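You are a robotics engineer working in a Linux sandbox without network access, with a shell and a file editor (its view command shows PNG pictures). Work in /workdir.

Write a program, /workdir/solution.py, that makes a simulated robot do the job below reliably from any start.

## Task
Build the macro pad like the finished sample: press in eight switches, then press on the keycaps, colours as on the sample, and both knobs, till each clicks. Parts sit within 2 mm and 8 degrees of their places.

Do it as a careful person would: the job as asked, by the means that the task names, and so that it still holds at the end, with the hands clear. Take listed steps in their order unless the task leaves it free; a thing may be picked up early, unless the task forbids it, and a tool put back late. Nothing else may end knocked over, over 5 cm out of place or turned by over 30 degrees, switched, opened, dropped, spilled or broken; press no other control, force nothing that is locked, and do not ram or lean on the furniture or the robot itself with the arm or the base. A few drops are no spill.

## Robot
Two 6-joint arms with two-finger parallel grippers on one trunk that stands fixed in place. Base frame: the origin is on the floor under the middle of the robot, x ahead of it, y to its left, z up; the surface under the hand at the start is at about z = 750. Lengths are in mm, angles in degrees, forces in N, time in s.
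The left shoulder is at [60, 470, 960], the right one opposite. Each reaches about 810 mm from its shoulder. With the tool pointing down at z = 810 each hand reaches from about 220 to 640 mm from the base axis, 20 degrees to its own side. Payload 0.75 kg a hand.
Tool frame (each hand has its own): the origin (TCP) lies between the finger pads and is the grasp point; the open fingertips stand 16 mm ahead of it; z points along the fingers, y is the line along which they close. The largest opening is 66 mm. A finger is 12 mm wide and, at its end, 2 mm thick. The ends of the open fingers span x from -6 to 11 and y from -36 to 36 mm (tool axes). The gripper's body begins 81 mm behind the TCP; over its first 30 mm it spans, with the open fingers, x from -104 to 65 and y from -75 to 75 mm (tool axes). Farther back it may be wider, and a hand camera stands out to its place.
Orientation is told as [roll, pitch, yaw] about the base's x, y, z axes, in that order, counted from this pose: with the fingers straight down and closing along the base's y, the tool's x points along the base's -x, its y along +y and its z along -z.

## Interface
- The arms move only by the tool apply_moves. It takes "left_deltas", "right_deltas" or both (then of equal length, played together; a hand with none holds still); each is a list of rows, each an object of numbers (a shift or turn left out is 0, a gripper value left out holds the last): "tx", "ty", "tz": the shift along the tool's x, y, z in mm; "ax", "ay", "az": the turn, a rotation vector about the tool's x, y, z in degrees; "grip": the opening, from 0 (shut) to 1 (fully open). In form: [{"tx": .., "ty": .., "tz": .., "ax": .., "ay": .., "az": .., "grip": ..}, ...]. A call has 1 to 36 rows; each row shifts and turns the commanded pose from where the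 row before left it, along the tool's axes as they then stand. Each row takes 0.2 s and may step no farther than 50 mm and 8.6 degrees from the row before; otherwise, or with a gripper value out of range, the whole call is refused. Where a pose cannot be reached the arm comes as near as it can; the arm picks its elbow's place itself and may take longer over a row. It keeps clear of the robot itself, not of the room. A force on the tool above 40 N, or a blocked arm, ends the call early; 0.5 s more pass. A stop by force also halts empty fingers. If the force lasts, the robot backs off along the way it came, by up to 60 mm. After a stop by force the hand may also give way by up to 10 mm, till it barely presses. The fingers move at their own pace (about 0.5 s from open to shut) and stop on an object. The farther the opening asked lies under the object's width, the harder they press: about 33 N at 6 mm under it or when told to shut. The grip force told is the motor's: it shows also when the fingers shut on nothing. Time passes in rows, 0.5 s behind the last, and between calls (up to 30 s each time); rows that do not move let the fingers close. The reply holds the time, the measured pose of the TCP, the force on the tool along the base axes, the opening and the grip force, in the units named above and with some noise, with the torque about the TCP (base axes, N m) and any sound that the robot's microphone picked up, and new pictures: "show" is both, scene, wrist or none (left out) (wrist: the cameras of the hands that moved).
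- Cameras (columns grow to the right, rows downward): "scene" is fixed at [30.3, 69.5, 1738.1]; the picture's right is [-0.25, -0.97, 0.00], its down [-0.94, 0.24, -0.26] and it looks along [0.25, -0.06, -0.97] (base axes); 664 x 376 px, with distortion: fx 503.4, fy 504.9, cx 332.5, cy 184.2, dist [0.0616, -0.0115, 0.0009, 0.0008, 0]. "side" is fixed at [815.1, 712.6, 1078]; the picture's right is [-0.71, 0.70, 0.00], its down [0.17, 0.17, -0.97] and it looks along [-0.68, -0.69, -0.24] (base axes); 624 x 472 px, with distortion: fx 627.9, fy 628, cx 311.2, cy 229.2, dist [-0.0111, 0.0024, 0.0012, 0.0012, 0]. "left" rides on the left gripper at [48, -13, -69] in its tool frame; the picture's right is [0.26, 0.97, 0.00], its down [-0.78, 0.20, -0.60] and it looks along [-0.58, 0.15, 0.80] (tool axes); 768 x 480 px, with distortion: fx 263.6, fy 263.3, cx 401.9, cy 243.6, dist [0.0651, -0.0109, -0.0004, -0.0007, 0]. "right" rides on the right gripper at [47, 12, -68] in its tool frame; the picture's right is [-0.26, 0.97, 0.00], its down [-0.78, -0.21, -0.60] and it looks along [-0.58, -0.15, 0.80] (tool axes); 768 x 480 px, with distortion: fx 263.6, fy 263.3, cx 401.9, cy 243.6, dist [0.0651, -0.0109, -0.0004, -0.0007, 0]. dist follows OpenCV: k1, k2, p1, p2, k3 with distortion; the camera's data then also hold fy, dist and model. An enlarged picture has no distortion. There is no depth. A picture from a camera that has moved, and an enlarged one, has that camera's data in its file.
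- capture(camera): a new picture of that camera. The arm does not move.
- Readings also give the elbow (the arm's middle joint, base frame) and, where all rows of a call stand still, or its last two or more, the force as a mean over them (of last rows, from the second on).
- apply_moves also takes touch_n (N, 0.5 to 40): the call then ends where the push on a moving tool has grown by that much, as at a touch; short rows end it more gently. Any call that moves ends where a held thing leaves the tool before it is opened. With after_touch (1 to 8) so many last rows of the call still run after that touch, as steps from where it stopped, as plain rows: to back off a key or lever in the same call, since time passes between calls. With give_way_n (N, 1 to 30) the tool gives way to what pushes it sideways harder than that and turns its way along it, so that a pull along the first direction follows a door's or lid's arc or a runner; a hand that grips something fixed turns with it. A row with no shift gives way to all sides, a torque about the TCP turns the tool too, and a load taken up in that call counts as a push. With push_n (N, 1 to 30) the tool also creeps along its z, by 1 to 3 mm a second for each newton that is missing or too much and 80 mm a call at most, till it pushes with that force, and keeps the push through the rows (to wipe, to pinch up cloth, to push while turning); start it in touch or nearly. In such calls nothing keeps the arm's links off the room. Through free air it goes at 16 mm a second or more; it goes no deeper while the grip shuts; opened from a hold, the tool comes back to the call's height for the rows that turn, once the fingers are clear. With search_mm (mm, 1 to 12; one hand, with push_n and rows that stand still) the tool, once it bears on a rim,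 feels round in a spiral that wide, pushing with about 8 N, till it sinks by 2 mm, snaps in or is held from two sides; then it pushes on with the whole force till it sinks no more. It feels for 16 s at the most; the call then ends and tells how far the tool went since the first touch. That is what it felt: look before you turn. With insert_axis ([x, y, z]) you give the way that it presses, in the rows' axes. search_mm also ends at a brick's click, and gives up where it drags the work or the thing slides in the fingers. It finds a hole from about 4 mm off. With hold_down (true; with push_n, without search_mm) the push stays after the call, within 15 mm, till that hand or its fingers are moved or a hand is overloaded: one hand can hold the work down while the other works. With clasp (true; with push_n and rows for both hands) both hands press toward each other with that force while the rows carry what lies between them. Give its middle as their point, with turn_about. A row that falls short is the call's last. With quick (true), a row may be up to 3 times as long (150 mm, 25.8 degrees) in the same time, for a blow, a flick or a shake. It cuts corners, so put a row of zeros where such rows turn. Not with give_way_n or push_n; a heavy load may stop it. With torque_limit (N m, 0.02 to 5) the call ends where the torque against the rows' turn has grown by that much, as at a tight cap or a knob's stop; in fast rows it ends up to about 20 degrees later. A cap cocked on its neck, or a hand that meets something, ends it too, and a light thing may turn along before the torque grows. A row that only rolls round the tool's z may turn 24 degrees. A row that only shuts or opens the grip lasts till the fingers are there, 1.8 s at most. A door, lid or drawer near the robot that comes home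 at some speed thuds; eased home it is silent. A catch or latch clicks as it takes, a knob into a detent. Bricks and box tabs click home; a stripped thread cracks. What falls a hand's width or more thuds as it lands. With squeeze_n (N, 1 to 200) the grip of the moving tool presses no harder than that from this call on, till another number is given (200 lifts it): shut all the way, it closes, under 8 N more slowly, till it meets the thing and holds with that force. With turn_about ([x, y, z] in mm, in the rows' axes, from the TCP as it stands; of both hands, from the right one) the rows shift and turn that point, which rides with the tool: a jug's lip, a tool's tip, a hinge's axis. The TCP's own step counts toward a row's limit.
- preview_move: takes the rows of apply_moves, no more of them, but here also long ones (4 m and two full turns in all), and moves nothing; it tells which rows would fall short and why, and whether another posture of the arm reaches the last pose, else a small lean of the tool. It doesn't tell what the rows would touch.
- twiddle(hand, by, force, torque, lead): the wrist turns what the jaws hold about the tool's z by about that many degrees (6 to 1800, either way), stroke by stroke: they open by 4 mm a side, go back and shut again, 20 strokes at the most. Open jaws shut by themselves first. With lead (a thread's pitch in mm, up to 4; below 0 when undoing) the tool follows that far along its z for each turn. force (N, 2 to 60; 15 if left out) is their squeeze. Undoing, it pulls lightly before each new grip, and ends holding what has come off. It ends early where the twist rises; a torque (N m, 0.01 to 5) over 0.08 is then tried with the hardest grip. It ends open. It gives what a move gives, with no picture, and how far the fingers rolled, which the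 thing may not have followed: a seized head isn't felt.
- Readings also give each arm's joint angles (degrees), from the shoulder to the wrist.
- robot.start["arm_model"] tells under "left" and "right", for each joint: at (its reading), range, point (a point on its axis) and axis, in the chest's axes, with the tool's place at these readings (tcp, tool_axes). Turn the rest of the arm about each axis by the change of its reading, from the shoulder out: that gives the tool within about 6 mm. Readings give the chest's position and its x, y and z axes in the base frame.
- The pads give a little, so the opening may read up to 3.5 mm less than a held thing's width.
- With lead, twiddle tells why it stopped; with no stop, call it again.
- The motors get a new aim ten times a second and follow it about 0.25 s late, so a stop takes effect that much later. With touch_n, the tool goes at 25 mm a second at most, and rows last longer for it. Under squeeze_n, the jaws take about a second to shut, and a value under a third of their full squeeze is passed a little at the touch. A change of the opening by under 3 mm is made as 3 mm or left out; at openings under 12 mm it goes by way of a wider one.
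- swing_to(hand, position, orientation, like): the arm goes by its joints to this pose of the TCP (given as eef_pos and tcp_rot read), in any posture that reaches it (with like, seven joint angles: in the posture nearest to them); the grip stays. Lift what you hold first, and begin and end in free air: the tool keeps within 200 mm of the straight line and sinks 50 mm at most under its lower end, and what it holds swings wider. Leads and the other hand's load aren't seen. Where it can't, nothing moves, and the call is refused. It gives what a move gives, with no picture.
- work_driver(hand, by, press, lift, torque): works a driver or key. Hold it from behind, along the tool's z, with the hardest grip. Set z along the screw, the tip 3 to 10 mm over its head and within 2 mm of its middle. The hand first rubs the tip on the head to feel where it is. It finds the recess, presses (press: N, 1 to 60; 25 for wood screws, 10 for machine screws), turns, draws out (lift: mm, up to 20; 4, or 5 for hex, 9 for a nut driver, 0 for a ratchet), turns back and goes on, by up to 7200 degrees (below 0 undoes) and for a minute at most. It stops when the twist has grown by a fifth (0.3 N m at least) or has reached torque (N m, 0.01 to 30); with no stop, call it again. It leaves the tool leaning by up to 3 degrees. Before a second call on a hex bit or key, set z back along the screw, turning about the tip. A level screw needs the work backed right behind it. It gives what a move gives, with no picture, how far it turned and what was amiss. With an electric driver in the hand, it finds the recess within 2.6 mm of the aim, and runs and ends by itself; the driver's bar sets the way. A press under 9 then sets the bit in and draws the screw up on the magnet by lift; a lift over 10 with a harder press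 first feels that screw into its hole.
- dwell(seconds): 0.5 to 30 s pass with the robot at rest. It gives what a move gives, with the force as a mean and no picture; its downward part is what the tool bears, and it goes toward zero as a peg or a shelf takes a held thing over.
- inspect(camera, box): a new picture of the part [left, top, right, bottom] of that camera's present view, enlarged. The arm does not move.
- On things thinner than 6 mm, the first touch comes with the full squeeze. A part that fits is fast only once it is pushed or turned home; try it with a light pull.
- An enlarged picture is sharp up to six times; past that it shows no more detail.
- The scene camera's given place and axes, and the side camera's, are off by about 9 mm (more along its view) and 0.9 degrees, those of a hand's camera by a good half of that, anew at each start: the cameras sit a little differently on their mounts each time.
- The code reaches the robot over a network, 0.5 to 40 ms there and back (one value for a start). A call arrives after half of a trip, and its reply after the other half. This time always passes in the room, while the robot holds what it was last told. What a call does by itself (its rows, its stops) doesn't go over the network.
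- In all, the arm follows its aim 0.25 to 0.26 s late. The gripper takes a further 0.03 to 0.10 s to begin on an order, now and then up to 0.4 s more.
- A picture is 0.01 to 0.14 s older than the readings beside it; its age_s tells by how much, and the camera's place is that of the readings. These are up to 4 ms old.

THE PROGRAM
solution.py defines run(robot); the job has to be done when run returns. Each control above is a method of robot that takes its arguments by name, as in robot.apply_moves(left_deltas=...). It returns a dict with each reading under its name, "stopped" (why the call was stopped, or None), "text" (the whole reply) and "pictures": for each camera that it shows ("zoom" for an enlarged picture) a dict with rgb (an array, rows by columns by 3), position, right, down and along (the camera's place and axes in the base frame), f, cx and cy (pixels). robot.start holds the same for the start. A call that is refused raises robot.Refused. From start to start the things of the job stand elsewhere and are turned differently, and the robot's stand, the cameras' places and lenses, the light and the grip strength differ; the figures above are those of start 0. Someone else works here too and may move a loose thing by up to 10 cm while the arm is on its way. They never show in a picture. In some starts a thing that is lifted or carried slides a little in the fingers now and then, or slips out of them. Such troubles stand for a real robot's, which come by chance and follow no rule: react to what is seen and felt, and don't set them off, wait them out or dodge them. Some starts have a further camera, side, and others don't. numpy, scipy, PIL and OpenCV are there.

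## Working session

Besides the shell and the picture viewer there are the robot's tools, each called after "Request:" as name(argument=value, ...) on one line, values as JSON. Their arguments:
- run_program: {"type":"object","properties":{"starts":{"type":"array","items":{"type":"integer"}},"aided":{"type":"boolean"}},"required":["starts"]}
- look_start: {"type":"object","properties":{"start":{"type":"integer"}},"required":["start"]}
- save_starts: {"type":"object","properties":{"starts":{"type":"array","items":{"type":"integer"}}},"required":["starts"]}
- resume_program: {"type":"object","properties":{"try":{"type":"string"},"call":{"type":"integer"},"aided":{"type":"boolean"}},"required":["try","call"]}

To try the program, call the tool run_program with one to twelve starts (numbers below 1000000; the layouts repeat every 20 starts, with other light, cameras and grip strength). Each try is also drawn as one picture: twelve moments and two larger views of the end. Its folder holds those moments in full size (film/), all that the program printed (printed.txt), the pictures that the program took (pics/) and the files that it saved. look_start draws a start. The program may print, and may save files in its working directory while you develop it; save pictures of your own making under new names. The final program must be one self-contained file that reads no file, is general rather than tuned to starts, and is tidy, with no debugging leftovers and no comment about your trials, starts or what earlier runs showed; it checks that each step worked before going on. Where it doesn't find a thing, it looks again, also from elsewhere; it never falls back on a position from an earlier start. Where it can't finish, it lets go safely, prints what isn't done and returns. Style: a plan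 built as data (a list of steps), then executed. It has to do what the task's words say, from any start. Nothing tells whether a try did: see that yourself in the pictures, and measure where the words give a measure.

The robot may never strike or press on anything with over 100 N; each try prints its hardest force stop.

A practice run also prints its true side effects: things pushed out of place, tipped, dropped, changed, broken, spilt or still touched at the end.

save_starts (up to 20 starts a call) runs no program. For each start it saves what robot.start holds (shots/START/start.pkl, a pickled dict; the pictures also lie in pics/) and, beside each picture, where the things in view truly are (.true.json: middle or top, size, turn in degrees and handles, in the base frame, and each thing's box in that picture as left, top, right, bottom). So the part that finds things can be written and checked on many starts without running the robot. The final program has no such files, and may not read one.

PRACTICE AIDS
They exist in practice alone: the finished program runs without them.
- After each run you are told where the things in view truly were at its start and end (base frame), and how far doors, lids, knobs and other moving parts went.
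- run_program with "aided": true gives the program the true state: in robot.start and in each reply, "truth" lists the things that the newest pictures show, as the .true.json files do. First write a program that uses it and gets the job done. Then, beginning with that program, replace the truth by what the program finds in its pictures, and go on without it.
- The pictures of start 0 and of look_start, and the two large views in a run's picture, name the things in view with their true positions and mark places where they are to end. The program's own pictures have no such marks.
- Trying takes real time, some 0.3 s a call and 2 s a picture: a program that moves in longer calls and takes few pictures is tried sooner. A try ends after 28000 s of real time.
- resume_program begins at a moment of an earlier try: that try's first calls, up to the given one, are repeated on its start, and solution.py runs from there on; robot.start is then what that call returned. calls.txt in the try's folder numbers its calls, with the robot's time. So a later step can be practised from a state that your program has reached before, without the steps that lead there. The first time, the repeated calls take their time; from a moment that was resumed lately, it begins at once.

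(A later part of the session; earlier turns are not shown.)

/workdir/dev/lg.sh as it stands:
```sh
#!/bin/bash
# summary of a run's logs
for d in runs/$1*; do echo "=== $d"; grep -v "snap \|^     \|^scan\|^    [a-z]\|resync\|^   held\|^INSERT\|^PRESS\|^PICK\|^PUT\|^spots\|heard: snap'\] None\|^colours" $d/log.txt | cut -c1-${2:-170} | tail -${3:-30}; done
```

Request:
run_program(starts=[1,11,13,15])

```text
start 1: the program ran to its end; ended at 1516 s after 1124 calls; force stops 0; side effects: none; picture: runs/029_start1/film.png
truly, at the start (base frame, mm): macro pad case middle [505.0, 42.0, 765.0], turned -92.0 degrees; key switch middle [609.0, 232.0, 758.0], turned -176.0 degrees; red blank keycap middle [468.0, -247.0, 755.0], turned -120.0 degrees; key switch middle [596.0, -29.0, 758.0], turned -116.0 degrees; white blank keycap middle [474.0, -292.0, 755.0], turned 139.0 degrees; key switch middle [422.0, 10.0, 758.0], turned -102.0 degrees; teal blank keycap middle [420.0, -297.0, 755.0], turned 58.0 degrees; key switch middle [332.0, 64.0, 758.0], turned -79.0 degrees; yellow blank keycap middle [414.0, 69.0, 755.0], turned -178.0 degrees; key switch middle [604.0, 112.0, 758.0], turned -44.0 degrees; teal blank keycap middle [395.0, -191.0, 760.0], turned 143.0 degrees; key switch middle [375.0, -83.0, 763.0], turned 36.0 degrees; yellow blank keycap middle [376.0, 156.0, 755.0], turned 47.0 degrees; key switch middle [484.0, 322.0, 758.0], turned 123.0 degrees; white blank keycap middle [385.0, 7.0, 755.0], turned 132.0 degrees; key switch middle [345.0, 105.0, 758.0], turned 170.0 degrees
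truly, at the end (base frame, mm): macro pad case middle [508.0, 42.0, 765.0], turned -92.0 degrees; key switch middle [536.0, 86.0, 771.0], turned 88.0 degrees; red blank keycap middle [468.0, -247.0, 755.0], turned -120.0 degrees; key switch middle [596.0, -29.0, 758.0], turned -116.0 degrees; white blank keycap middle [474.0, -292.0, 755.0], turned 139.0 degrees; key switch middle [480.0, 31.0, 771.0], turned -92.0 degrees; teal blank keycap middle [420.0, -297.0, 755.0], turned 58.0 degrees; key switch middle [481.0, 50.0, 771.0], turned 178.0 degrees; yellow blank keycap middle [414.0, 69.0, 755.0], turned -178.0 degrees; key switch middle [535.0, 67.0, 771.0], turned -92.0 degrees; teal blank keycap middle [395.0, -190.0, 760.0], turned 143.0 degrees; key switch middle [535.0, 48.0, 771.0], turned 178.0 degrees; yellow blank keycap middle [376.0, 156.0, 755.0], turned 47.0 degrees; key switch middle [482.0, 88.0, 771.0], turned -2.0 degrees; white blank keycap middle [385.0, 7.0, 755.0], turned 132.0 degrees; key switch middle [482.0, 69.0, 771.0], turned -92.0 degrees

start 11: the program ran to its end; ended at 1351 s after 1084 calls; force stops 0; side effects: none; picture: runs/029_start11/film.png
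truly, at the start (base frame, mm): macro pad case middle [453.0, 10.0, 765.0], turned -83.0 degrees; key switch middle [560.0, 205.0, 758.0], turned -48.0 degrees; red blank keycap middle [293.0, -31.0, 755.0], turned 101.0 degrees; key switch middle [373.0, 85.0, 758.0], turned 144.0 degrees; white blank keycap middle [371.0, 25.0, 755.0], turned 152.0 degrees; key switch middle [362.0, -18.0, 758.0], turned -97.0 degrees; teal blank keycap middle [423.0, -237.0, 755.0], turned 134.0 degrees; key switch middle [537.0, 284.0, 758.0], turned 106.0 degrees; yellow blank keycap middle [290.0, -301.0, 755.0], turned -7.0 degrees; key switch middle [501.0, 204.0, 758.0], turned 166.0 degrees; teal blank keycap middle [278.0, -182.0, 759.0], turned -123.0 degrees; key switch middle [340.0, 365.0, 758.0], turned 147.0 degrees; yellow blank keycap middle [325.0, -241.0, 760.0], turned -78.0 degrees; key switch middle [325.0, 62.0, 758.0], turned 102.0 degrees; white blank keycap middle [286.0, 11.0, 755.0], turned -39.0 degrees; key switch middle [579.0, 112.0, 758.0], turned -54.0 degrees
truly, at the end (base frame, mm): macro pad case middle [450.0, 11.0, 765.0], turned -84.0 degrees; key switch middle [422.0, 15.0, 771.0], turned -84.0 degrees; red blank keycap middle [472.0, 58.0, 779.0], turned 7.0 degrees; key switch middle [472.0, 58.0, 771.0], turned -174.0 degrees; white blank keycap middle [474.0, 39.0, 779.0], turned 97.0 degrees; key switch middle [424.0, -4.0, 771.0], turned -174.0 degrees; teal blank keycap middle [418.0, 53.0, 779.0], turned 97.0 degrees; key switch middle [418.0, 53.0, 771.0], turned 6.0 degrees; yellow blank keycap middle [420.0, 34.0, 779.0], turned -174.0 degrees; key switch middle [476.0, 20.0, 771.0], turned -174.0 degrees; teal blank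 keycap middle [476.0, 20.0, 779.0], turned -84.0 degrees; key switch middle [420.0, 34.0, 771.0], turned -173.0 degrees; yellow blank keycap middle [478.0, 2.0, 779.0], turned -84.0 degrees; key switch middle [474.0, 39.0, 771.0], turned 6.0 degrees; white blank keycap middle [422.0, 15.0, 779.0], turned -173.0 degrees; key switch middle [478.0, 2.0, 771.0], turned -84.0 degrees

start 13: the program ran to its end; ended at 593 s after 483 calls; force stops 4, the hardest at 44 N; side effects: none; picture: runs/029_start13/film.png
truly, at the start (base frame, mm): macro pad case middle [462.0, 51.0, 765.0], turned -86.0 degrees; key switch middle [379.0, 140.0, 758.0], turned 69.0 degrees; red blank keycap middle [357.0, 14.0, 755.0], turned -11.0 degrees; key switch middle [347.0, 385.0, 758.0], turned 81.0 degrees; white blank keycap middle [339.0, 122.0, 755.0], turned -107.0 degrees; key switch middle [576.0, 193.0, 758.0], turned -117.0 degrees; teal blank keycap middle [334.0, -195.0, 760.0], turned -176.0 degrees; key switch middle [327.0, 333.0, 758.0], turned 179.0 degrees; yellow blank keycap middle [366.0, 54.0, 755.0], turned -104.0 degrees; key switch middle [464.0, 170.0, 758.0], turned 33.0 degrees; teal blank keycap middle [369.0, -122.0, 760.0], turned -71.0 degrees; key switch middle [555.0, 273.0, 758.0], turned -91.0 degrees; yellow blank keycap middle [274.0, 15.0, 755.0], turned 52.0 degrees; key switch middle [417.0, 370.0, 758.0], turned 106.0 degrees; white blank keycap middle [319.0, 35.0, 755.0], turned -154.0 degrees; key switch middle [278.0, 97.0, 758.0], turned 87.0 degrees
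truly, at the end (base frame, mm): macro pad case middle [461.0, 52.0, 765.0], turned -85.0 degrees; key switch middle [430.0, 94.0, 771.0], turned 95.0 degrees; red blank keycap middle [357.0, 14.0, 755.0], turned -11.0 degrees; key switch middle [483.0, 100.0, 773.0], turned 43.0 degrees; white blank keycap middle [339.0, 122.0, 755.0], turned -107.0 degrees; key switch middle [576.0, 193.0, 758.0], turned -117.0 degrees; teal blank keycap middle [334.0, -195.0, 760.0], turned -176.0 degrees; key switch middle [435.0, 37.0, 771.0], turned -85.0 degrees; yellow blank keycap middle [366.0, 54.0, 755.0], turned -104.0 degrees; key switch middle [434.0, 56.0, 771.0], turned 5.0 degrees; teal blank keycap middle [369.0, -122.0, 760.0], turned -71.0 degrees; key switch middle [545.0, 272.0, 758.0], turned -83.0 degrees; yellow blank keycap middle [274.0, 15.0, 755.0], turned 52.0 degrees; key switch middle [432.0, 75.0, 771.0], turned 95.0 degrees; white blank keycap middle [319.0, 35.0, 755.0], turned -154.0 degrees; key switch middle [284.0, 109.0, 758.0], turned 96.0 degrees

start 15: the program ran to its end; ended at 923 s after 732 calls; force stops 0; side effects: none; picture: runs/029_start15/film.png
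truly, at the start (base frame, mm): macro pad case middle [516.0, 142.0, 765.0], turned -99.0 degrees; key switch middle [545.0, 323.0, 758.0], turned -177.0 degrees; red blank keycap middle [430.0, 49.0, 755.0], turned 99.0 degrees; key switch middle [699.0, 213.0, 758.0], turned 159.0 degrees; white blank keycap middle [414.0, 126.0, 755.0], turned 70.0 degrees; key switch middle [362.0, 126.0, 758.0], turned 23.0 degrees; teal blank keycap middle [381.0, 70.0, 755.0], turned -98.0 degrees; key switch middle [384.0, 290.0, 758.0], turned 30.0 degrees; yellow blank keycap middle [467.0, -189.0, 755.0], turned 30.0 degrees; key switch middle [480.0, 462.0, 758.0], turned -120.0 degrees; teal blank keycap middle [415.0, -204.0, 755.0], turned -122.0 degrees; key switch middle [337.0, 163.0, 758.0], turned 18.0 degrees; yellow blank keycap middle [374.0, -133.0, 760.0], turned 167.0 degrees; key switch middle [343.0, 299.0, 758.0], turned -111.0 degrees; white blank keycap middle [351.0, 205.0, 755.0], turned -88.0 degrees; key switch middle [650.0, 312.0, 758.0], turned -18.0 degrees
truly, at the end (base frame, mm): macro pad case middle [514.0, 146.0, 765.0], turned -100.0 degrees; key switch middle [491.0, 176.0, 771.0], turned 171.0 degrees; red blank keycap middle [548.0, 186.0, 779.0], turned -9.0 degrees; key switch middle [538.0, 129.0, 771.0], turned 80.0 degrees; white blank keycap middle [488.0, 157.0, 779.0], turned -9.0 degrees; key switch middle [488.0, 157.0, 771.0], turned -10.0 degrees; teal blank keycap middle [494.0, 195.0, 779.0], turned -101.0 degrees; key switch middle [544.0, 167.0, 771.0], turned -100.0 degrees; yellow blank keycap middle [538.0, 129.0, 779.0], turned 171.0 degrees; key switch middle [485.0, 138.0, 771.0], turned 170.0 degrees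; teal blank keycap middle [541.0, 148.0, 779.0], turned -9.0 degrees; key switch middle [548.0, 186.0, 771.0], turned 80.0 degrees; yellow blank keycap middle [491.0, 176.0, 779.0], turned 170.0 degrees; key switch middle [494.0, 195.0, 771.0], turned 171.0 degrees; white blank keycap middle [544.0, 167.0, 779.0], turned 170.0 degrees; key switch middle [541.0, 148.0, 771.0], turned -100.0 degrees
```

```bash
cd /workdir; dev/lg.sh 029 150 45
```

```text
=== runs/029_start1
calibrated left t 21.9 n 8 misfit 2.4 [-0.   -0.12 -0.15 -1.72  0.07 -0.28  1.33 -1.83 12.07  0.05  0.02  0.11]
calibrated right t 53.2 n 8 misfit 3.0 [ 0.01 -0.01 -0.15 -0.72 -2.72  2.81  0.94  5.72 -5.01  0.28 -0.17 -0.13]
pads {'case': '[513.4  44.2 768. ] yaw -92 tilt 0', 'sample': '[ 511.6 -143.8  768. ] yaw -90 tilt 0'} frame [ 3.42  1.51  0.    0.    0.   -0.44]
search done t 136.0 lacking []
press home switch 2: the switch isn't where it was seen
RECOVER t 190.5 call 186 [(array([352., 102., 804.]), 29.2), (array([ 268., -471., 1004.]), 65.8)]
press home switch 6: the part doesn't go into switch 6
RECOVER t 455.4 call 404 [(array([543.,  69., 801.]), 14.5), (array([ 268., -471., 1004.]), 65.8)]
press home switch 7: the part doesn't sit in switch 7
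RECOVER t 610.4 call 517 [(array([534.,  57., 806.]), 20.6), (array([ 271., -470., 1006.]), 66.0)]
press home switch 7: switch 7 can't be reached with the part held like this
RECOVER t 639.0 call 538 [(array([542.,  58., 814.]), 14.5), (array([ 271., -470., 1006.]), 66.0)]
press home switch 8: no hand can bring a part to switch 8
RECOVER t 687.9 call 582 [(array([538.,  56., 819.]), 0.0), (array([ 271., -470., 1006.]), 66.0)]
press home switch 8: no hand can bring a part to switch 8
RECOVER t 687.9 call 582 [(array([538.,  56., 819.]), 0.0), (array([ 271., -470., 1006.]), 66.0)]
press home switch 8: no hand can bring a part to switch 8
RECOVER t 687.9 call 582 [(array([538.,  56., 819.]), 0.0), (array([ 271., -470., 1006.]), 66.0)]
press home switch 8: no hand can bring a part to switch 8
RECOVER t 1368.2 call 1014 [(array([695., 191., 850.]), 65.7), (array([ 270., -469., 1003.]), 66.0)]
press home switch 8: no hand can bring a part to switch 8
RECOVER t 1368.2 call 1014 [(array([695., 191., 850.]), 65.7), (array([ 270., -469., 1003.]), 66.0)]
press home switch 8: no hand can bring a part to switch 8
RECOVER t 1368.2 call 1014 [(array([695., 191., 850.]), 65.7), (array([ 270., -469., 1003.]), 66.0)]
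CAPPED
END t 1515.9 calls 1124 clicks 7
=== runs/029_start11
calibrated left t 20.0 n 8 misfit 2.1 [-0.   -0.01  0.16 -2.81 -1.02  2.03 -1.48  3.4   2.15 -0.    0.39  0.06]
calibrated right t 44.3 n 8 misfit 2.0 [-0.    0.13 -0.35 -0.57  2.92  0.42  1.56 -1.12  6.49  0.17  0.05  0.1 ]
pads {'case': '[454.4  13.2 768. ] yaw -83 tilt 0', 'sample': '[ 455.2 -142.9  768. ] yaw -90 tilt 0'} frame [-8.71 -1.2   0.    0.    0.   -0.42]
search done t 99.8 lacking []
press home switch 4: the part doesn't sit in switch 4
RECOVER t 247.5 call 244 [(array([ 268.,  471., 1006.]), 65.7), (array([430.,  -3., 812.]), 20.5)]
press home switch 6: the part doesn't sit in switch 6
RECOVER t 390.9 call 359 [(array([475.,  46., 815.]), 20.5), (array([ 269., -470., 1011.]), 66.1)]
press home switch 6: the part doesn't sit in switch 6
RECOVER t 460.4 call 410 [(array([478.,  39., 820.]), 20.5), (array([ 269., -470., 1011.]), 66.1)]
press home switch 8: the part doesn't sit in switch 8
RECOVER t 606.5 call 536 [(array([483.,   7., 818.]), 20.5), (array([ 269., -470., 1011.]), 66.1)]
press home cap 1: the part doesn't sit in cap 1
RECOVER t 725.4 call 624 [(array([412.,  54., 818.]), 22.8), (array([ 268., -471., 1006.]), 66.1)]
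   !! 1067.0 [] stopped in row 6 (right hand): the held thing left the tool; the commanded pose is now the measured one [332.   3. 771.]
press home knob 1: the right hand was stopped in row 6 (right hand): the held thing left the tool; the commanded pose is now the measured one
RECOVER t 1067.0 call 864 [(array([ 269.,  471., 1005.]), 65.7), (array([432., -33., 832.]), 0.0)]
press home knob 2: the knob isn't where it was seen
RECOVER t 1172.9 call 945 [(array([ 271.,  470., 1009.]), 65.4), (array([354., -56., 800.]), 34.6)]
press home knob 2: the knob isn't where it was seen
RECOVER t 1239.3 call 999 [(array([ 271.,  470., 1009.]), 65.4), (array([ 351., -135.,  805.]), 33.8)]
The macro pad is built.
END t 1351.0 calls 1084 clicks 18
=== runs/029_start13
calibrated left t 21.7 n 8 misfit 2.5 [ 0.01  0.08 -0.85  2.67 -2.61  3.33  1.39  0.06  6.74  0.28  0.53  0.01]
calibrated right t 45.7 n 8 misfit 3.1 [-0.01 -0.05 -0.34  2.78  0.69 -0.33 -3.58  4.03 13.07  0.28 -0.27  0.09]
pads {'case': '[462.   50.7 768. ] yaw -86 tilt 0', 'sample': '[452.8 -96.1 768. ] yaw -90 tilt 0'} frame [-7.35  2.78  0.    0.    0.    0.81]
search done t 99.0 lacking []
press home switch 1: the switch isn't where it was seen
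RECOVER t 104.1 call 114 [(array([352., 387., 805.]), 29.5), (array([ 269., -470., 1006.]), 66.0)]
press home switch 5: the part doesn't sit in switch 5
RECOVER t 297.5 call 276 [(array([485.,  98., 818.]), 20.5), (array([ 269., -470., 1006.]), 66.0)]
press home switch 5: the part doesn't sit in switch 5
RECOVER t 354.4 call 312 [(array([483., 104., 815.]), 20.4), (array([ 269., -470., 1006.]), 66.0)]
press home switch 5: the part doesn't sit in switch 5
RECOVER t 416.1 call 353 [(array([484., 102., 815.]), 20.5), (array([ 269., -470., 1006.]), 66.0)]
   !! 442.5 [] stopped in row 1 (left hand): the force on the tool passed its limit at 40 N (the readings are from after the stop); the commanded pose
press home switch 5: the left hand was stopped in row 1 (left hand): the force on the tool passed its limit at 40 N (the readings are from after the s
RECOVER t 442.5 call 371 [(array([484., 103., 786.]), 23.0), (array([ 269., -470., 1006.]), 66.0)]
   !! 489.5 [] stopped in row 5 (left hand): the force on the tool passed its limit at 40 N (the readings are from after the stop); the commanded pose
press home switch 5: the left hand was stopped in row 5 (left hand): the force on the tool passed its limit at 40 N (the readings are from after the s
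RECOVER t 489.5 call 410 [(array([482., 105., 795.]), 14.5), (array([ 269., -470., 1006.]), 66.0)]
press home switch 5: the left hand fell short
RECOVER t 513.0 call 425 [(array([546., 285., 771.]), 29.5), (array([ 269., -470., 1006.]), 66.0)]
press home switch 5: the left hand fell short
RECOVER t 520.8 call 428 [(array([567., 194., 769.]), 29.4), (array([ 269., -470., 1006.]), 66.0)]
   !! 549.8 [] stopped in row 6 (left hand): the force on the tool passed its limit at 44 N (the readings are from after the stop); the commanded pose
press home switch 5: the left hand was stopped in row 6 (left hand): the force on the tool passed its limit at 44 N (the readings are from after the s
RECOVER t 549.8 call 453 [(array([488., 104., 799.]), 14.5), (array([ 269., -470., 1006.]), 66.0)]
   !! 577.2 [] stopped in row 1 (left hand): the force on the tool passed its limit at 40 N (the readings are from after the stop); the commanded pose
press home switch 5: the left hand was stopped in row 1 (left hand): the force on the tool passed its limit at 40 N (the readings are from after the s
RECOVER t 577.2 call 476 [(array([282., 106., 767.]), 19.4), (array([ 269., -470., 1006.]), 66.0)]
press home switch 5: the switch isn't where it was seen
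Not done: press home switch 5; press home switch 6; press home switch 7; press home switch 8; press home cap 1; press home cap 2; press home cap 3; pr
END t 593.0 calls 483 clicks 4
=== runs/029_start15
calibrated left t 28.7 n 8 misfit 1.6 [ 0.01 -0.29 -0.09 -3.24  0.66 -2.42  2.3   1.54 -2.09  0.04 -0.12  0.18]
calibrated right t 52.5 n 8 misfit 2.8 [ -0.01   0.08  -0.14   0.97   2.64   1.05   1.13  -1.06 -11.84   0.42   0.07   0.14]
pads {'case': '[512.1 148.9 768. ] yaw -98 tilt 0', 'sample': '[502.  -38.7 768. ] yaw -89 tilt 0'} frame [-9.58 -1.12  0.    0.    0.   -0.33]
search done t 112.2 lacking []
   !! 883.2 [] stopped in row 7 (left hand): the held thing left the tool; the commanded pose is now the measured one [611. 276. 771.]
press home knob 2: the left hand was stopped in row 7 (left hand): the held thing left the tool; the commanded pose is now the measured one
RECOVER t 883.2 call 697 [(array([571., 173., 830.]), 0.0), (array([ 270., -469., 1005.]), 65.9)]
The macro pad is built.
END t 922.8 calls 732 clicks 18
```

```bash
cd /workdir && grep -v "snap . cal\|snap .. cal\|^scan\| id \|spots" runs/029_start13/log.txt | awk '/^PICK/{p=1} p' | cut -c1-190 | head -170
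```

```text
PICK switch [347.7 385.4 752.4] yaw -9 tilt 0 by left lean 0 yaw 81 strain 0.0 t 99.0 call 112
  snap 17 confirm switch 0.01 v1.00 [355.1 385.  751.4] yaw 1 tilt 14 moved [  7.5  -0.4  -1.   -7.6 -11.9   9.8] t 104.1
press home switch 1: the switch isn't where it was seen
RECOVER t 104.1 call 114 [(array([352., 387., 805.]), 29.5), (array([ 269., -470., 1006.]), 66.0)]
PICK switch [378.4 138.5 750.3] yaw -21 tilt 1 by left lean 0 yaw 69 strain 0.0 t 109.6 call 118
  snap 20 confirm switch 0.68 v1.00 [378.7 139.4 749.3] yaw -21 tilt 0 moved [ 0.3  0.9 -0.9 -0.5 -1.  -0.4] t 114.5
  snap 21 pick switch 0.61 v1.00 [378.6 139.5 749.3] yaw -21 tilt 0 moved [-0.1  0.1 -0.1 -0.1  0.1 -0. ] t 116.3
  snap 22 pick switch 0.60 v1.00 [378.7 139.5 749.2] yaw -21 tilt 0 moved [ 0.1 -0.  -0.  -0.  -0.2  0. ] t 117.8
   held 14.5 [-0.3 -0.  -0.8] t 118.8
INSERT switch 1 t 118.8
  snap 23 see_load switch 0.57 v0.82 [433.5  96.3 796.5] yaw 94 tilt 1 moved [-0.3  0.  -0.2 -1.   0.7  0.4] t 121.0
  snap 24 case 0.68 v0.55 [461.8  50.7 767.2] yaw -87 tilt 0 moved [-0.18  0.01 -0.79 -0.24  0.08 -0.03] sd [0.06 0.06 0.26 0.34 0.26 0.08]
     lined miss [-0.07  0.27] h 3.1 tries 2.1 stretch 542 tilt 0
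     F0 at 0.31 0.59 4.48 f [-6.   6.2  1.3] op 14.5
     F3 at 0.21 0.60 4.48 f [-1.2  0.6  7.7] op 14.5
     F6 at 0.17 0.35 4.35 f [-4.3  4.   8.5] op 14.5
PRESS switch 1 t 132.3
  snap 25 case 0.68 v0.53 [461.8  50.8 766.9] yaw -86 tilt 0 moved [ 0.06 -0.21 -0.49  0.1   0.08  0.05] sd [0.06 0.06 0.23 0.29 0.21 0.08]
  snap 26 check_seated switch 0.69 v1.00 [431.9  94.4 765.6] yaw -86 tilt 5 moved [ 0.1  0.1  3.4 -0.  -5.3  0.1] t 132.3
   resync left 132.3 go
     lined miss [ 0.7  -0.06] h 3.7 tries 2.0 stretch 542 tilt 0
     F0 at 0.09 1.06 18.54 f [-8.7  9.2  3.9] op 0.0
     F3 at 0.09 1.06 18.54 f [-2.8  1.8  5.6] op 0.0
     F6 at 0.30 1.37 18.44 f [-5.3  5.1  9.2] op 0.0
     F9 at 0.64 1.67 18.47 f [ 0.6 -2.2 10.9] op 0.0
   !! 144.4 ['heard: snap'] None [433.  97. 797.]
     F12 at 0.60 1.35 17.54 f [-5.6  5.7 15.1] op 0.0
PICK switch [417.6 370.8 752. ] yaw 16 tilt 1 by left lean 0 yaw 106 strain 1.0 t 145.8 call 150
  snap 27 confirm switch 0.65 v1.00 [417.1 371.5 750.1] yaw 16 tilt 1 moved [-0.5  0.7 -1.9 -0.5 -0.1  0.2] t 149.7
  snap 28 pick switch 0.60 v1.00 [417.2 371.3 750.4] yaw 16 tilt 1 moved [ 0.1 -0.2  0.3 -0.2  0.  -0. ] t 151.5
  snap 29 pick switch 0.62 v1.00 [417.2 371.3 750.6] yaw 16 tilt 1 moved [-0.  -0.   0.2  0.1 -0.1 -0.1] t 152.9
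   held 14.5 [ 0.5  0.  -0.4] t 154.0
INSERT switch 2 t 154.0
  snap 30 see_load switch 0.58 v0.83 [431.7  76.7 791.2] yaw 93 tilt 0 moved [-0.1  0.4 -0.5 -0.4 -0.4  0.1] t 157.2
  snap 31 case 0.70 v0.61 [461.5  51.6 767.7] yaw -86 tilt 0 moved [-0.17  0.46  0.48 -0.1  -0.03 -0.05] sd [0.04 0.05 0.16 0.22 0.19 0.07]
     lined miss [0.62 1.25] h 3.3 tries 7.2 stretch 554 tilt 0
     F0 at -0.97 0.57 4.31 f [-9.5  8.4  3.7] op 14.5
     F3 at -0.96 0.67 4.31 f [-6.8  5.9  8.2] op 14.5
     F6 at -0.87 0.53 4.30 f [-9.8  9.2  9.3] op 14.5
PRESS switch 2 t 177.3
  snap 32 case 0.72 v0.56 [461.3  51.5 767.2] yaw -86 tilt 0 moved [-0.05 -0.23 -0.6  -0.03  0.02 -0.03] sd [0.04 0.05 0.16 0.23 0.21 0.07]
  snap 33 check_seated switch 0.64 v1.00 [432.3  76.2 765.6] yaw -86 tilt 5 moved [-0.2  0.4  3.4  5.   0.   0. ] t 177.3
     lined miss [0.46 0.31] h 1.4 tries 0.0 stretch 554 tilt 0
     F0 at -0.17 0.47 18.26 f [-5.3  6.   3.8] op 0.0
     F3 at -0.40 0.34 18.33 f [-4.4  3.9  4.8] op 0.0
     F6 at -0.30 0.33 18.23 f [-6.4  4.9  6.8] op 0.0
   !! 184.0 ['heard: snap'] None [433.  79. 796.]
     F9 at -0.48 0.38 17.26 f [ 0.2 -0.7 10.5] op 0.0
PICK switch [462.7 172.  753.6] yaw 33 tilt 1 by left lean -8 yaw -57 strain 1.4 t 185.3 call 183
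  snap 34 confirm switch 0.66 v1.00 [462.9 170.2 750.7] yaw 33 tilt 0 moved [ 0.2 -1.8 -2.9 -0.1 -0.3  0.3] t 191.8
  snap 35 pick switch 0.60 v1.00 [462.9 170.3 750.3] yaw 33 tilt 0 moved [-0.   0.1 -0.4 -0.1 -0.2 -0.1] t 193.6
  snap 36 pick switch 0.65 v1.00 [463.  169.9 750.6] yaw 33 tilt 0 moved [ 0.1 -0.4  0.3 -0.3 -0.1 -0.1] t 195.0
  snap 37 pick switch 0.66 v1.00 [463.  170.1 750.6] yaw 33 tilt 0 moved [ 0.   0.2  0.1 -0.1  0.1 -0. ] t 196.4
   held 14.5 [-0.2 -0.  -1.2] t 197.5
INSERT switch 3 t 197.5
  snap 38 see_load switch 0.56 v0.84 [428.8  60.  790.1] yaw -87 tilt 1 moved [ 0.2  0.7 -0.3 -0.2  0.3 -0. ] t 199.8
  snap 39 case 0.54 v0.60 [460.9  51.2 768.5] yaw -86 tilt 1 moved [-0.16 -0.44  1.21  0.54  0.56  0.08] sd [0.08 0.05 0.15 0.21 0.22 0.11]
   resync left 199.8 go
     lined miss [-0.64  0.14] h 2.5 tries 3.1 stretch 553 tilt 7
     F0 at 0.49 -0.12 3.58 f [-0.5  1.8  3.9] op 14.5
     F3 at 0.16 -0.11 3.26 f [-6.6  7.5  7.7] op 14.5
     F6 at 0.07 -0.03 3.26 f [-8.4 10.   9.6] op 14.5
PRESS switch 3 t 214.0
  snap 40 case 0.53 v0.60 [461.5  51.1 766.6] yaw -86 tilt 2 moved [ 0.43 -0.12 -1.87  1.29 -0.07  0.27] sd [0.11 0.05 0.23 0.27 0.36 0.11]
  snap 41 check_seated switch 0.69 v1.00 [433.5  56.5 764.4] yaw -86 tilt 1 moved [-0.4  0.3  2.4 -1.1 -0.5 -0.4] t 214.0
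     lined miss [0.82 0.09] h 3.9 tries 0.0 stretch 553 tilt 8
     F0 at 0.12 1.41 19.15 f [-2.8  3.9  4.6] op 0.1
     F3 at 0.36 1.61 18.98 f [-5.3  4.9  5.9] op 0.2
     F6 at 0.36 1.61 18.98 f [-4.3  5.1  7.6] op 0.2
     F9 at -0.37 1.74 18.62 f [ 1.  -0.9  9.9] op 0.1
   !! 222.0 ['heard: snap'] None [436.  54. 797.]
     F12 at -0.47 1.56 18.02 f [ 3.6 -3.6 11.7] op 0.0
PICK switch [326.9 331.9 752.9] yaw 88 tilt 1 by left lean 15 yaw -2 strain 4.0 t 223.3 call 216
  snap 42 confirm switch 0.71 v1.00 [326.4 333.7 749.8] yaw 89 tilt 0 moved [-0.5  1.8 -3.2 -0.3  1.3  0.5] t 227.9
  snap 43 pick switch 0.70 v1.00 [326.8 333.5 750.1] yaw 89 tilt 1 moved [ 0.3 -0.2  0.3 -0.1 -1.  -0. ] t 229.8
  snap 44 pick switch 0.68 v1.00 [326.6 333.5 749.8] yaw 89 tilt 0 moved [-0.2  0.  -0.3  0.1  0.4  0. ] t 231.2
  snap 45 pick switch 0.68 v1.00 [326.4 333.7 750.2] yaw 89 tilt 0 moved [-0.2  0.1  0.4 -0.1  0.4  0. ] t 232.7
   held 14.5 [-1.2  0.  -1.4] t 233.7
INSERT switch 4 t 233.7
  snap 46 see_load switch 0.56 v0.82 [434.2  36.5 790.7] yaw 94 tilt 1 moved [ 0.2 -0.6 -0.7 -0.6 -0.1  0. ] t 237.8
  snap 47 case 0.67 v0.43 [460.9  51.4 768.2] yaw -86 tilt 1 moved [-0.33  0.34  1.53 -2.23 -0.04 -0.37] sd [0.06 0.04 0.12 0.19 0.24 0.07]
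     lined miss [-0.52  0.71] h 2.4 tries 7.5 stretch 548 tilt 14
     F0 at -0.39 -0.61 4.67 f [-0.8  2.   2.4] op 14.5
     F3 at -0.74 -1.05 3.06 f [-1.3  1.1  5. ] op 14.5
     F6 at -0.51 -0.83 2.89 f [-0.1  0.9  7.4] op 14.5
PRESS switch 4 t 258.4
  snap 48 case 0.73 v0.38 [460.9  51.4 767.5] yaw -86 tilt 1 moved [-0.02 -0.02 -0.64 -0.11  0.05 -0.03] sd [0.07 0.05 0.13 0.21 0.27 0.07]
  snap 49 check_seated switch 0.66 v1.00 [434.5  38.  765.5] yaw -87 tilt 4 moved [-0.2  0.4  2.5  4.7 -0.  -0.4] t 258.4
     lined miss [-0.37 -0.14] h 1.3 tries 3.3 stretch 560 tilt 9
     F0 at 0.27 -0.88 17.68 f [-5.2  5.6  4.4] op 0.0
     F3 at 0.26 -0.83 17.54 f [-9.3 10.2  5.6] op 0.0
     F6 at 0.16 -0.72 17.45 f [-7.6  9.4  9.5] op 0.0
   !! 271.0 ['heard: snap'] None [434.  41. 796.]
     F9 at -0.15 -0.57 16.55 f [-3.8  5.3 11.1] op 0.0
PICK switch [410.5 396.5 751.8] yaw 80 tilt 0 by left lean 8 yaw 80 strain 2.2 t 272.4 call 254
  snap 50 confirm switch 0.60 v1.00 [409.3 397.5 750.5] yaw 80 tilt 0 moved [-1.1  1.  -1.2 -0.7 -0.2  0. ] t 276.4
  snap 51 pick switch 0.54 v1.00 [409.4 397.6 750.6] yaw 80 tilt 1 moved [ 0.1  0.1  0.1 -0.2 -0.  -0. ] t 278.3
  snap 52 pick switch 0.59 v1.00 [409.3 397.4 750.8] yaw 80 tilt 1 moved [-0.1 -0.2  0.2 -0.1 -0.2 -0.1] t 279.7
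   held 14.5 [-0.4  0.   0.1] t 280.8
INSERT switch 5 t 280.8
  snap 53 see_load switch 0.45 v0.81 [481.4  99.6 794.1] yaw 93 tilt 4 moved [-0.4  1.6 -0.4  4.   0.9 -0.1] t 284.1
  snap 54 case 0.61 v0.46 [460.7  51.4 768.3] yaw -86 tilt 0 moved [-0.17 -0.07  0.76  0.43 -0.76 -0.06] sd [0.08 0.08 0.25 0.31 0.27 0.12]
     lined miss [ 0.24 -0.36] h 3.0 tries 3.1 stretch 544 tilt 13
     F0 at 0.69 0.82 3.96 f [-5.9  3.8  4.7] op 14.5
     F3 at 0.66 0.59 3.83 f [-7.   7.2  7.7] op 14.5
     F6 at 0.66 0.69 3.93 f [-5.2  4.9 10.3] op 14.5
PRESS switch 5 t 297.5
  snap 55 case 0.62 v0.44 [460.6  51.2 767.5] yaw -86 tilt 0 moved [-0.06 -0.28 -0.86 -0.02  0.13  0.05] sd [0.08 0.08 0.25 0.33 0.29 0.15]
  snap 56 check_seated switch 0.49 v1.00 [484.9  95.1 765.4] yaw -84 tilt 17 moved [  0.3  -2.7   3.  -17.2  -1.    2. ] t 297.5
press home switch 5: the part doesn't sit in switch 5
RECOVER t 297.5 call 276 [(array([485.,  98., 818.]), 20.5), (array([ 269., -470., 1006.]), 66.0)]
PICK switch [484.7  94.7 769.1] yaw 6 tilt 23 by left lean 8 yaw -174 strain 2.8 t 302.4 call 287
  snap 72 confirm switch 0.59 v1.00 [485.2  94.6 767.1] yaw 6 tilt 23 moved [ 0.4 -0.1 -2.   0.1 -0.7  0.3] t 324.4
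  snap 73 pick switch 0.57 v1.00 [485.6  94.8 766.9] yaw 6 tilt 23 moved [ 0.4  0.2 -0.2  0.2 -0.1  0.1] t 326.5
  snap 74 pick switch 0.57 v1.00 [485.3  94.6 767. ] yaw 6 tilt 23 moved [-0.3 -0.2  0.1 -0.2  0.  -0.1] t 328.0
   held 14.6 [-1.   0.  -0.7] t 329.0
INSERT switch 5 t 329.0
  snap 75 see_load switch 0.23 v0.77 [486.8  99.6 795.5] yaw 90 tilt 3 moved [ 0.4  0.6 -2.   2.1  3.3 -3.2] t 338.4
  snap 76 see_load switch 0.38 v0.75 [484.7  99.2 795. ] yaw 92 tilt 13 moved [-1.7  0.3 -2.5 -0.3 13.4 -1.7] t 338.4
  snap 77 case 0.56 v0.49 [460.3  51.9 768.3] yaw -86 tilt 0 moved [-0.19  0.8   0.7   0.05  0.02  0.19] sd [0.09 0.08 0.26 0.3  0.28 0.13]
     lined miss [ 0.49 -0.11] h 3.3 tries 3.1 stretch 520 tilt 16
     F0 at -0.17 0.05 2.25 f [-9.9  8.1  1.8] op 14.5
     F3 at -0.17 0.16 2.15 f [-4.6  2.9  7.5] op 14.5
     F6 at -0.16 0.16 2.06 f [-4.1  4.3  9.5] op 14.4
PRESS switch 5 t 352.2
  snap 78 case 0.62 v0.44 [460.3  51.8 768.4] yaw -86 tilt 0 moved [-0.02 -0.12  0.18  0.01 -0.11  0.1 ] sd [0.08 0.07 0.23 0.31 0.25 0.13]
  snap 79 check_seated switch 0.34 v1.00 [484.1  98.7 765.8] yaw -88 tilt 3 moved [-0.1  0.2  2.4 -2.5 -1.2 -1.6] t 354.4
press home switch 5: the part doesn't sit in switch 5
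RECOVER t 354.4 call 312 [(array([483., 104., 815.]), 20.4), (array([ 269., -470., 1006.]), 66.0)]
PICK switch [484.   96.3 768.3] yaw 3 tilt 21 by left lean 8 yaw -177 strain 4.3 t 359.2 call 322
  snap 94 confirm switch 0.57 v1.00 [484.5  96.4 766.5] yaw 3 tilt 21 moved [ 0.5  0.1 -1.8  0.  -0.9  0.3] t 377.4
  snap 95 pick switch 0.55 v1.00 [484.6  96.5 766.7] yaw 3 tilt 21 moved [ 0.1  0.1  0.2 -0.  -0.   0.1] t 379.2
  snap 96 pick switch 0.57 v1.00 [484.4  96.5 766.5] yaw 3 tilt 21 moved [-0.2 -0.  -0.2  0.1  0.  -0. ] t 380.7
  snap 97 pick switch 0.56 v1.00 [484.3  96.3 766.5] yaw 3 tilt 21 moved [-0.2 -0.1  0.   0.1 -0.   0. ] t 382.1
   held 14.5 [ 0.2 -0.  -0.2] t 383.2
INSERT switch 5 t 383.2
  snap 98 see_load switch 0.12 v0.81 [484.7 100.3 798. ] yaw 101 tilt 1 moved [-0.3 -0.1  0.8 -0.9  0.6  7.4] t 392.7
  snap 99 see_load switch 0.56 v0.86 [483.7 109.1 799.9] yaw 94 tilt 17 moved [-1.4  8.7  2.7 16.8  2.8 -0. ] t 392.7
  snap 100 case 0.62 v0.50 [460.4  51.8 768. ] yaw -86 tilt 0 moved [ 0.05  0.03 -0.43  0.06  0.26  0.11] sd [0.08 0.06 0.2  0.29 0.23 0.12]
     lined miss [0.86 0.6 ] h 2.1 tries 7.2 stretch 520 tilt 25
     F0 at -0.24 1.46 4.36 f [-1.4  2.3  7.2] op 14.5
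     F3 at -0.24 1.49 4.37 f [ 2.1 -0.5  9.4] op 14.5
     F6 at -0.25 1.45 4.17 f [ 5.7 -3.8 12.6] op 14.5
PRESS switch 5 t 414.1
  snap 101 case 0.60 v0.44 [460.2  51.8 768. ] yaw -86 tilt 0 moved [-0.16 -0.03  0.01  0.13 -0.14 -0.06] sd [0.09 0.08 0.25 0.33 0.26 0.14]
  snap 102 check_seated switch 0.36 v1.00 [484.8  98.9 766. ] yaw -81 tilt 11 moved [  0.8   0.3   2.9  -0.6 -10.6   4.8] t 416.1
press home switch 5: the part doesn't sit in switch 5
RECOVER t 416.1 call 353 [(array([484., 102., 815.]), 20.5), (array([ 269., -470., 1006.]), 66.0)]
PICK switch [486.6  99.3 768. ] yaw 6 tilt 21 by left lean 8 yaw 96 strain 4.4 t 422.1 call 364
  snap 117 confirm switch 0.62 v1.00 [486.6  99.  766.7] yaw 6 tilt 22 moved [-0.  -0.3 -1.3 -0.4 -0.5 -0.2] t 438.2
  snap 118 pick switch 0.55 v1.00 [486.7  99.3 766.7] yaw 6 tilt 22 moved [ 0.1  0.3 -0.  -0.1 -0.1 -0.1] t 440.0
  snap 119 pick switch 0.57 v1.00 [486.4  99.2 766.6] yaw 6 tilt 22 moved [-0.2 -0.1 -0.1  0.1  0.   0.1] t 441.6
   !! 442.5 [] stopped in row 1 (left hand): the force on the tool passed its limit at 40 N (the readings are from after the stop); the commanded pose is now the measured one [484. 103. 786.
press home switch 5: the left hand was stopped in row 1 (left hand): the force on the tool passed its limit at 40 N (the readings are from after the stop); the commanded pose is now the meas
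RECOVER t 442.5 call 371 [(array([484., 103., 786.]), 23.0), (array([ 269., -470., 1006.]), 66.0)]
   resync left 442.5 travel
PICK switch [276.9  95.2 752.6] yaw 87 tilt 0 by left lean 8 yaw -3 strain 2.0 t 444.8 call 373
  snap 120 confirm switch 0.63 v1.00 [276.   97.8 750.2] yaw 88 tilt 0 moved [-0.9  2.6 -2.4  0.1 -0.1  0.3] t 449.6
  snap 121 pick switch 0.66 v1.00 [276.   97.7 750. ] yaw 88 tilt 0 moved [-0.  -0.1 -0.2  0.   0.2  0. ] t 451.5
  snap 122 pick switch 0.68 v1.00 [275.9  97.8 750. ] yaw 88 tilt 0 moved [-0.1  0.2 -0.   0.  -0.3 -0. ] t 452.9
   held 14.5 [-0.6  0.  -0.1] t 453.9
INSERT switch 5 t 453.9
  snap 123 see_load switch 0.56 v0.82 [480.8 101.  791.2] yaw 94 tilt 0 moved [ 0.9  0.   0.1 -0.9 -1.   0.1] t 458.1
  snap 124 case 0.59 v0.45 [459.6  52.4 768.8] yaw -85 tilt 1 moved [-0.57  0.58  0.83 -0.35 -0.39  1.04] sd [0.08 0.07 0.21 0.28 0.25 0.12]
   resync left 458.1 go
   resync left 460.7 line_up
   resync left 463.3 line_up
   resync left 465.8 line_up
   resync left 468.3 line_up
   resync left 471.0 line_up
```

```bash
cd /workdir && cat dev/sm2.py && python3 dev/sm2.py 4 0.5 029_start13:46,53,56,74,75,76,79,97,98,99,102,119
```

```text
import sys,glob,cv2
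sys.path.insert(0,'/workdir/dev')
from plot import grid
n,sc=int(sys.argv[1]),float(sys.argv[2]); ims=[]
for a in sys.argv[3:]:
    d,r=a.split(':'); d=sorted(glob.glob(f'/workdir/runs/{d}*'))[0]
    for x in r.split(','):
        for i in range(int(x.split('-')[0]),int(x.split('-')[-1])+1):
            im=cv2.imread(f'{d}/s{i:03d}.jpg')
            if im is not None: ims.append(cv2.resize(im,None,fx=sc,fy=sc,interpolation=cv2.INTER_AREA))
cv2.imwrite('/workdir/dev/o.png',grid(ims,n))
```

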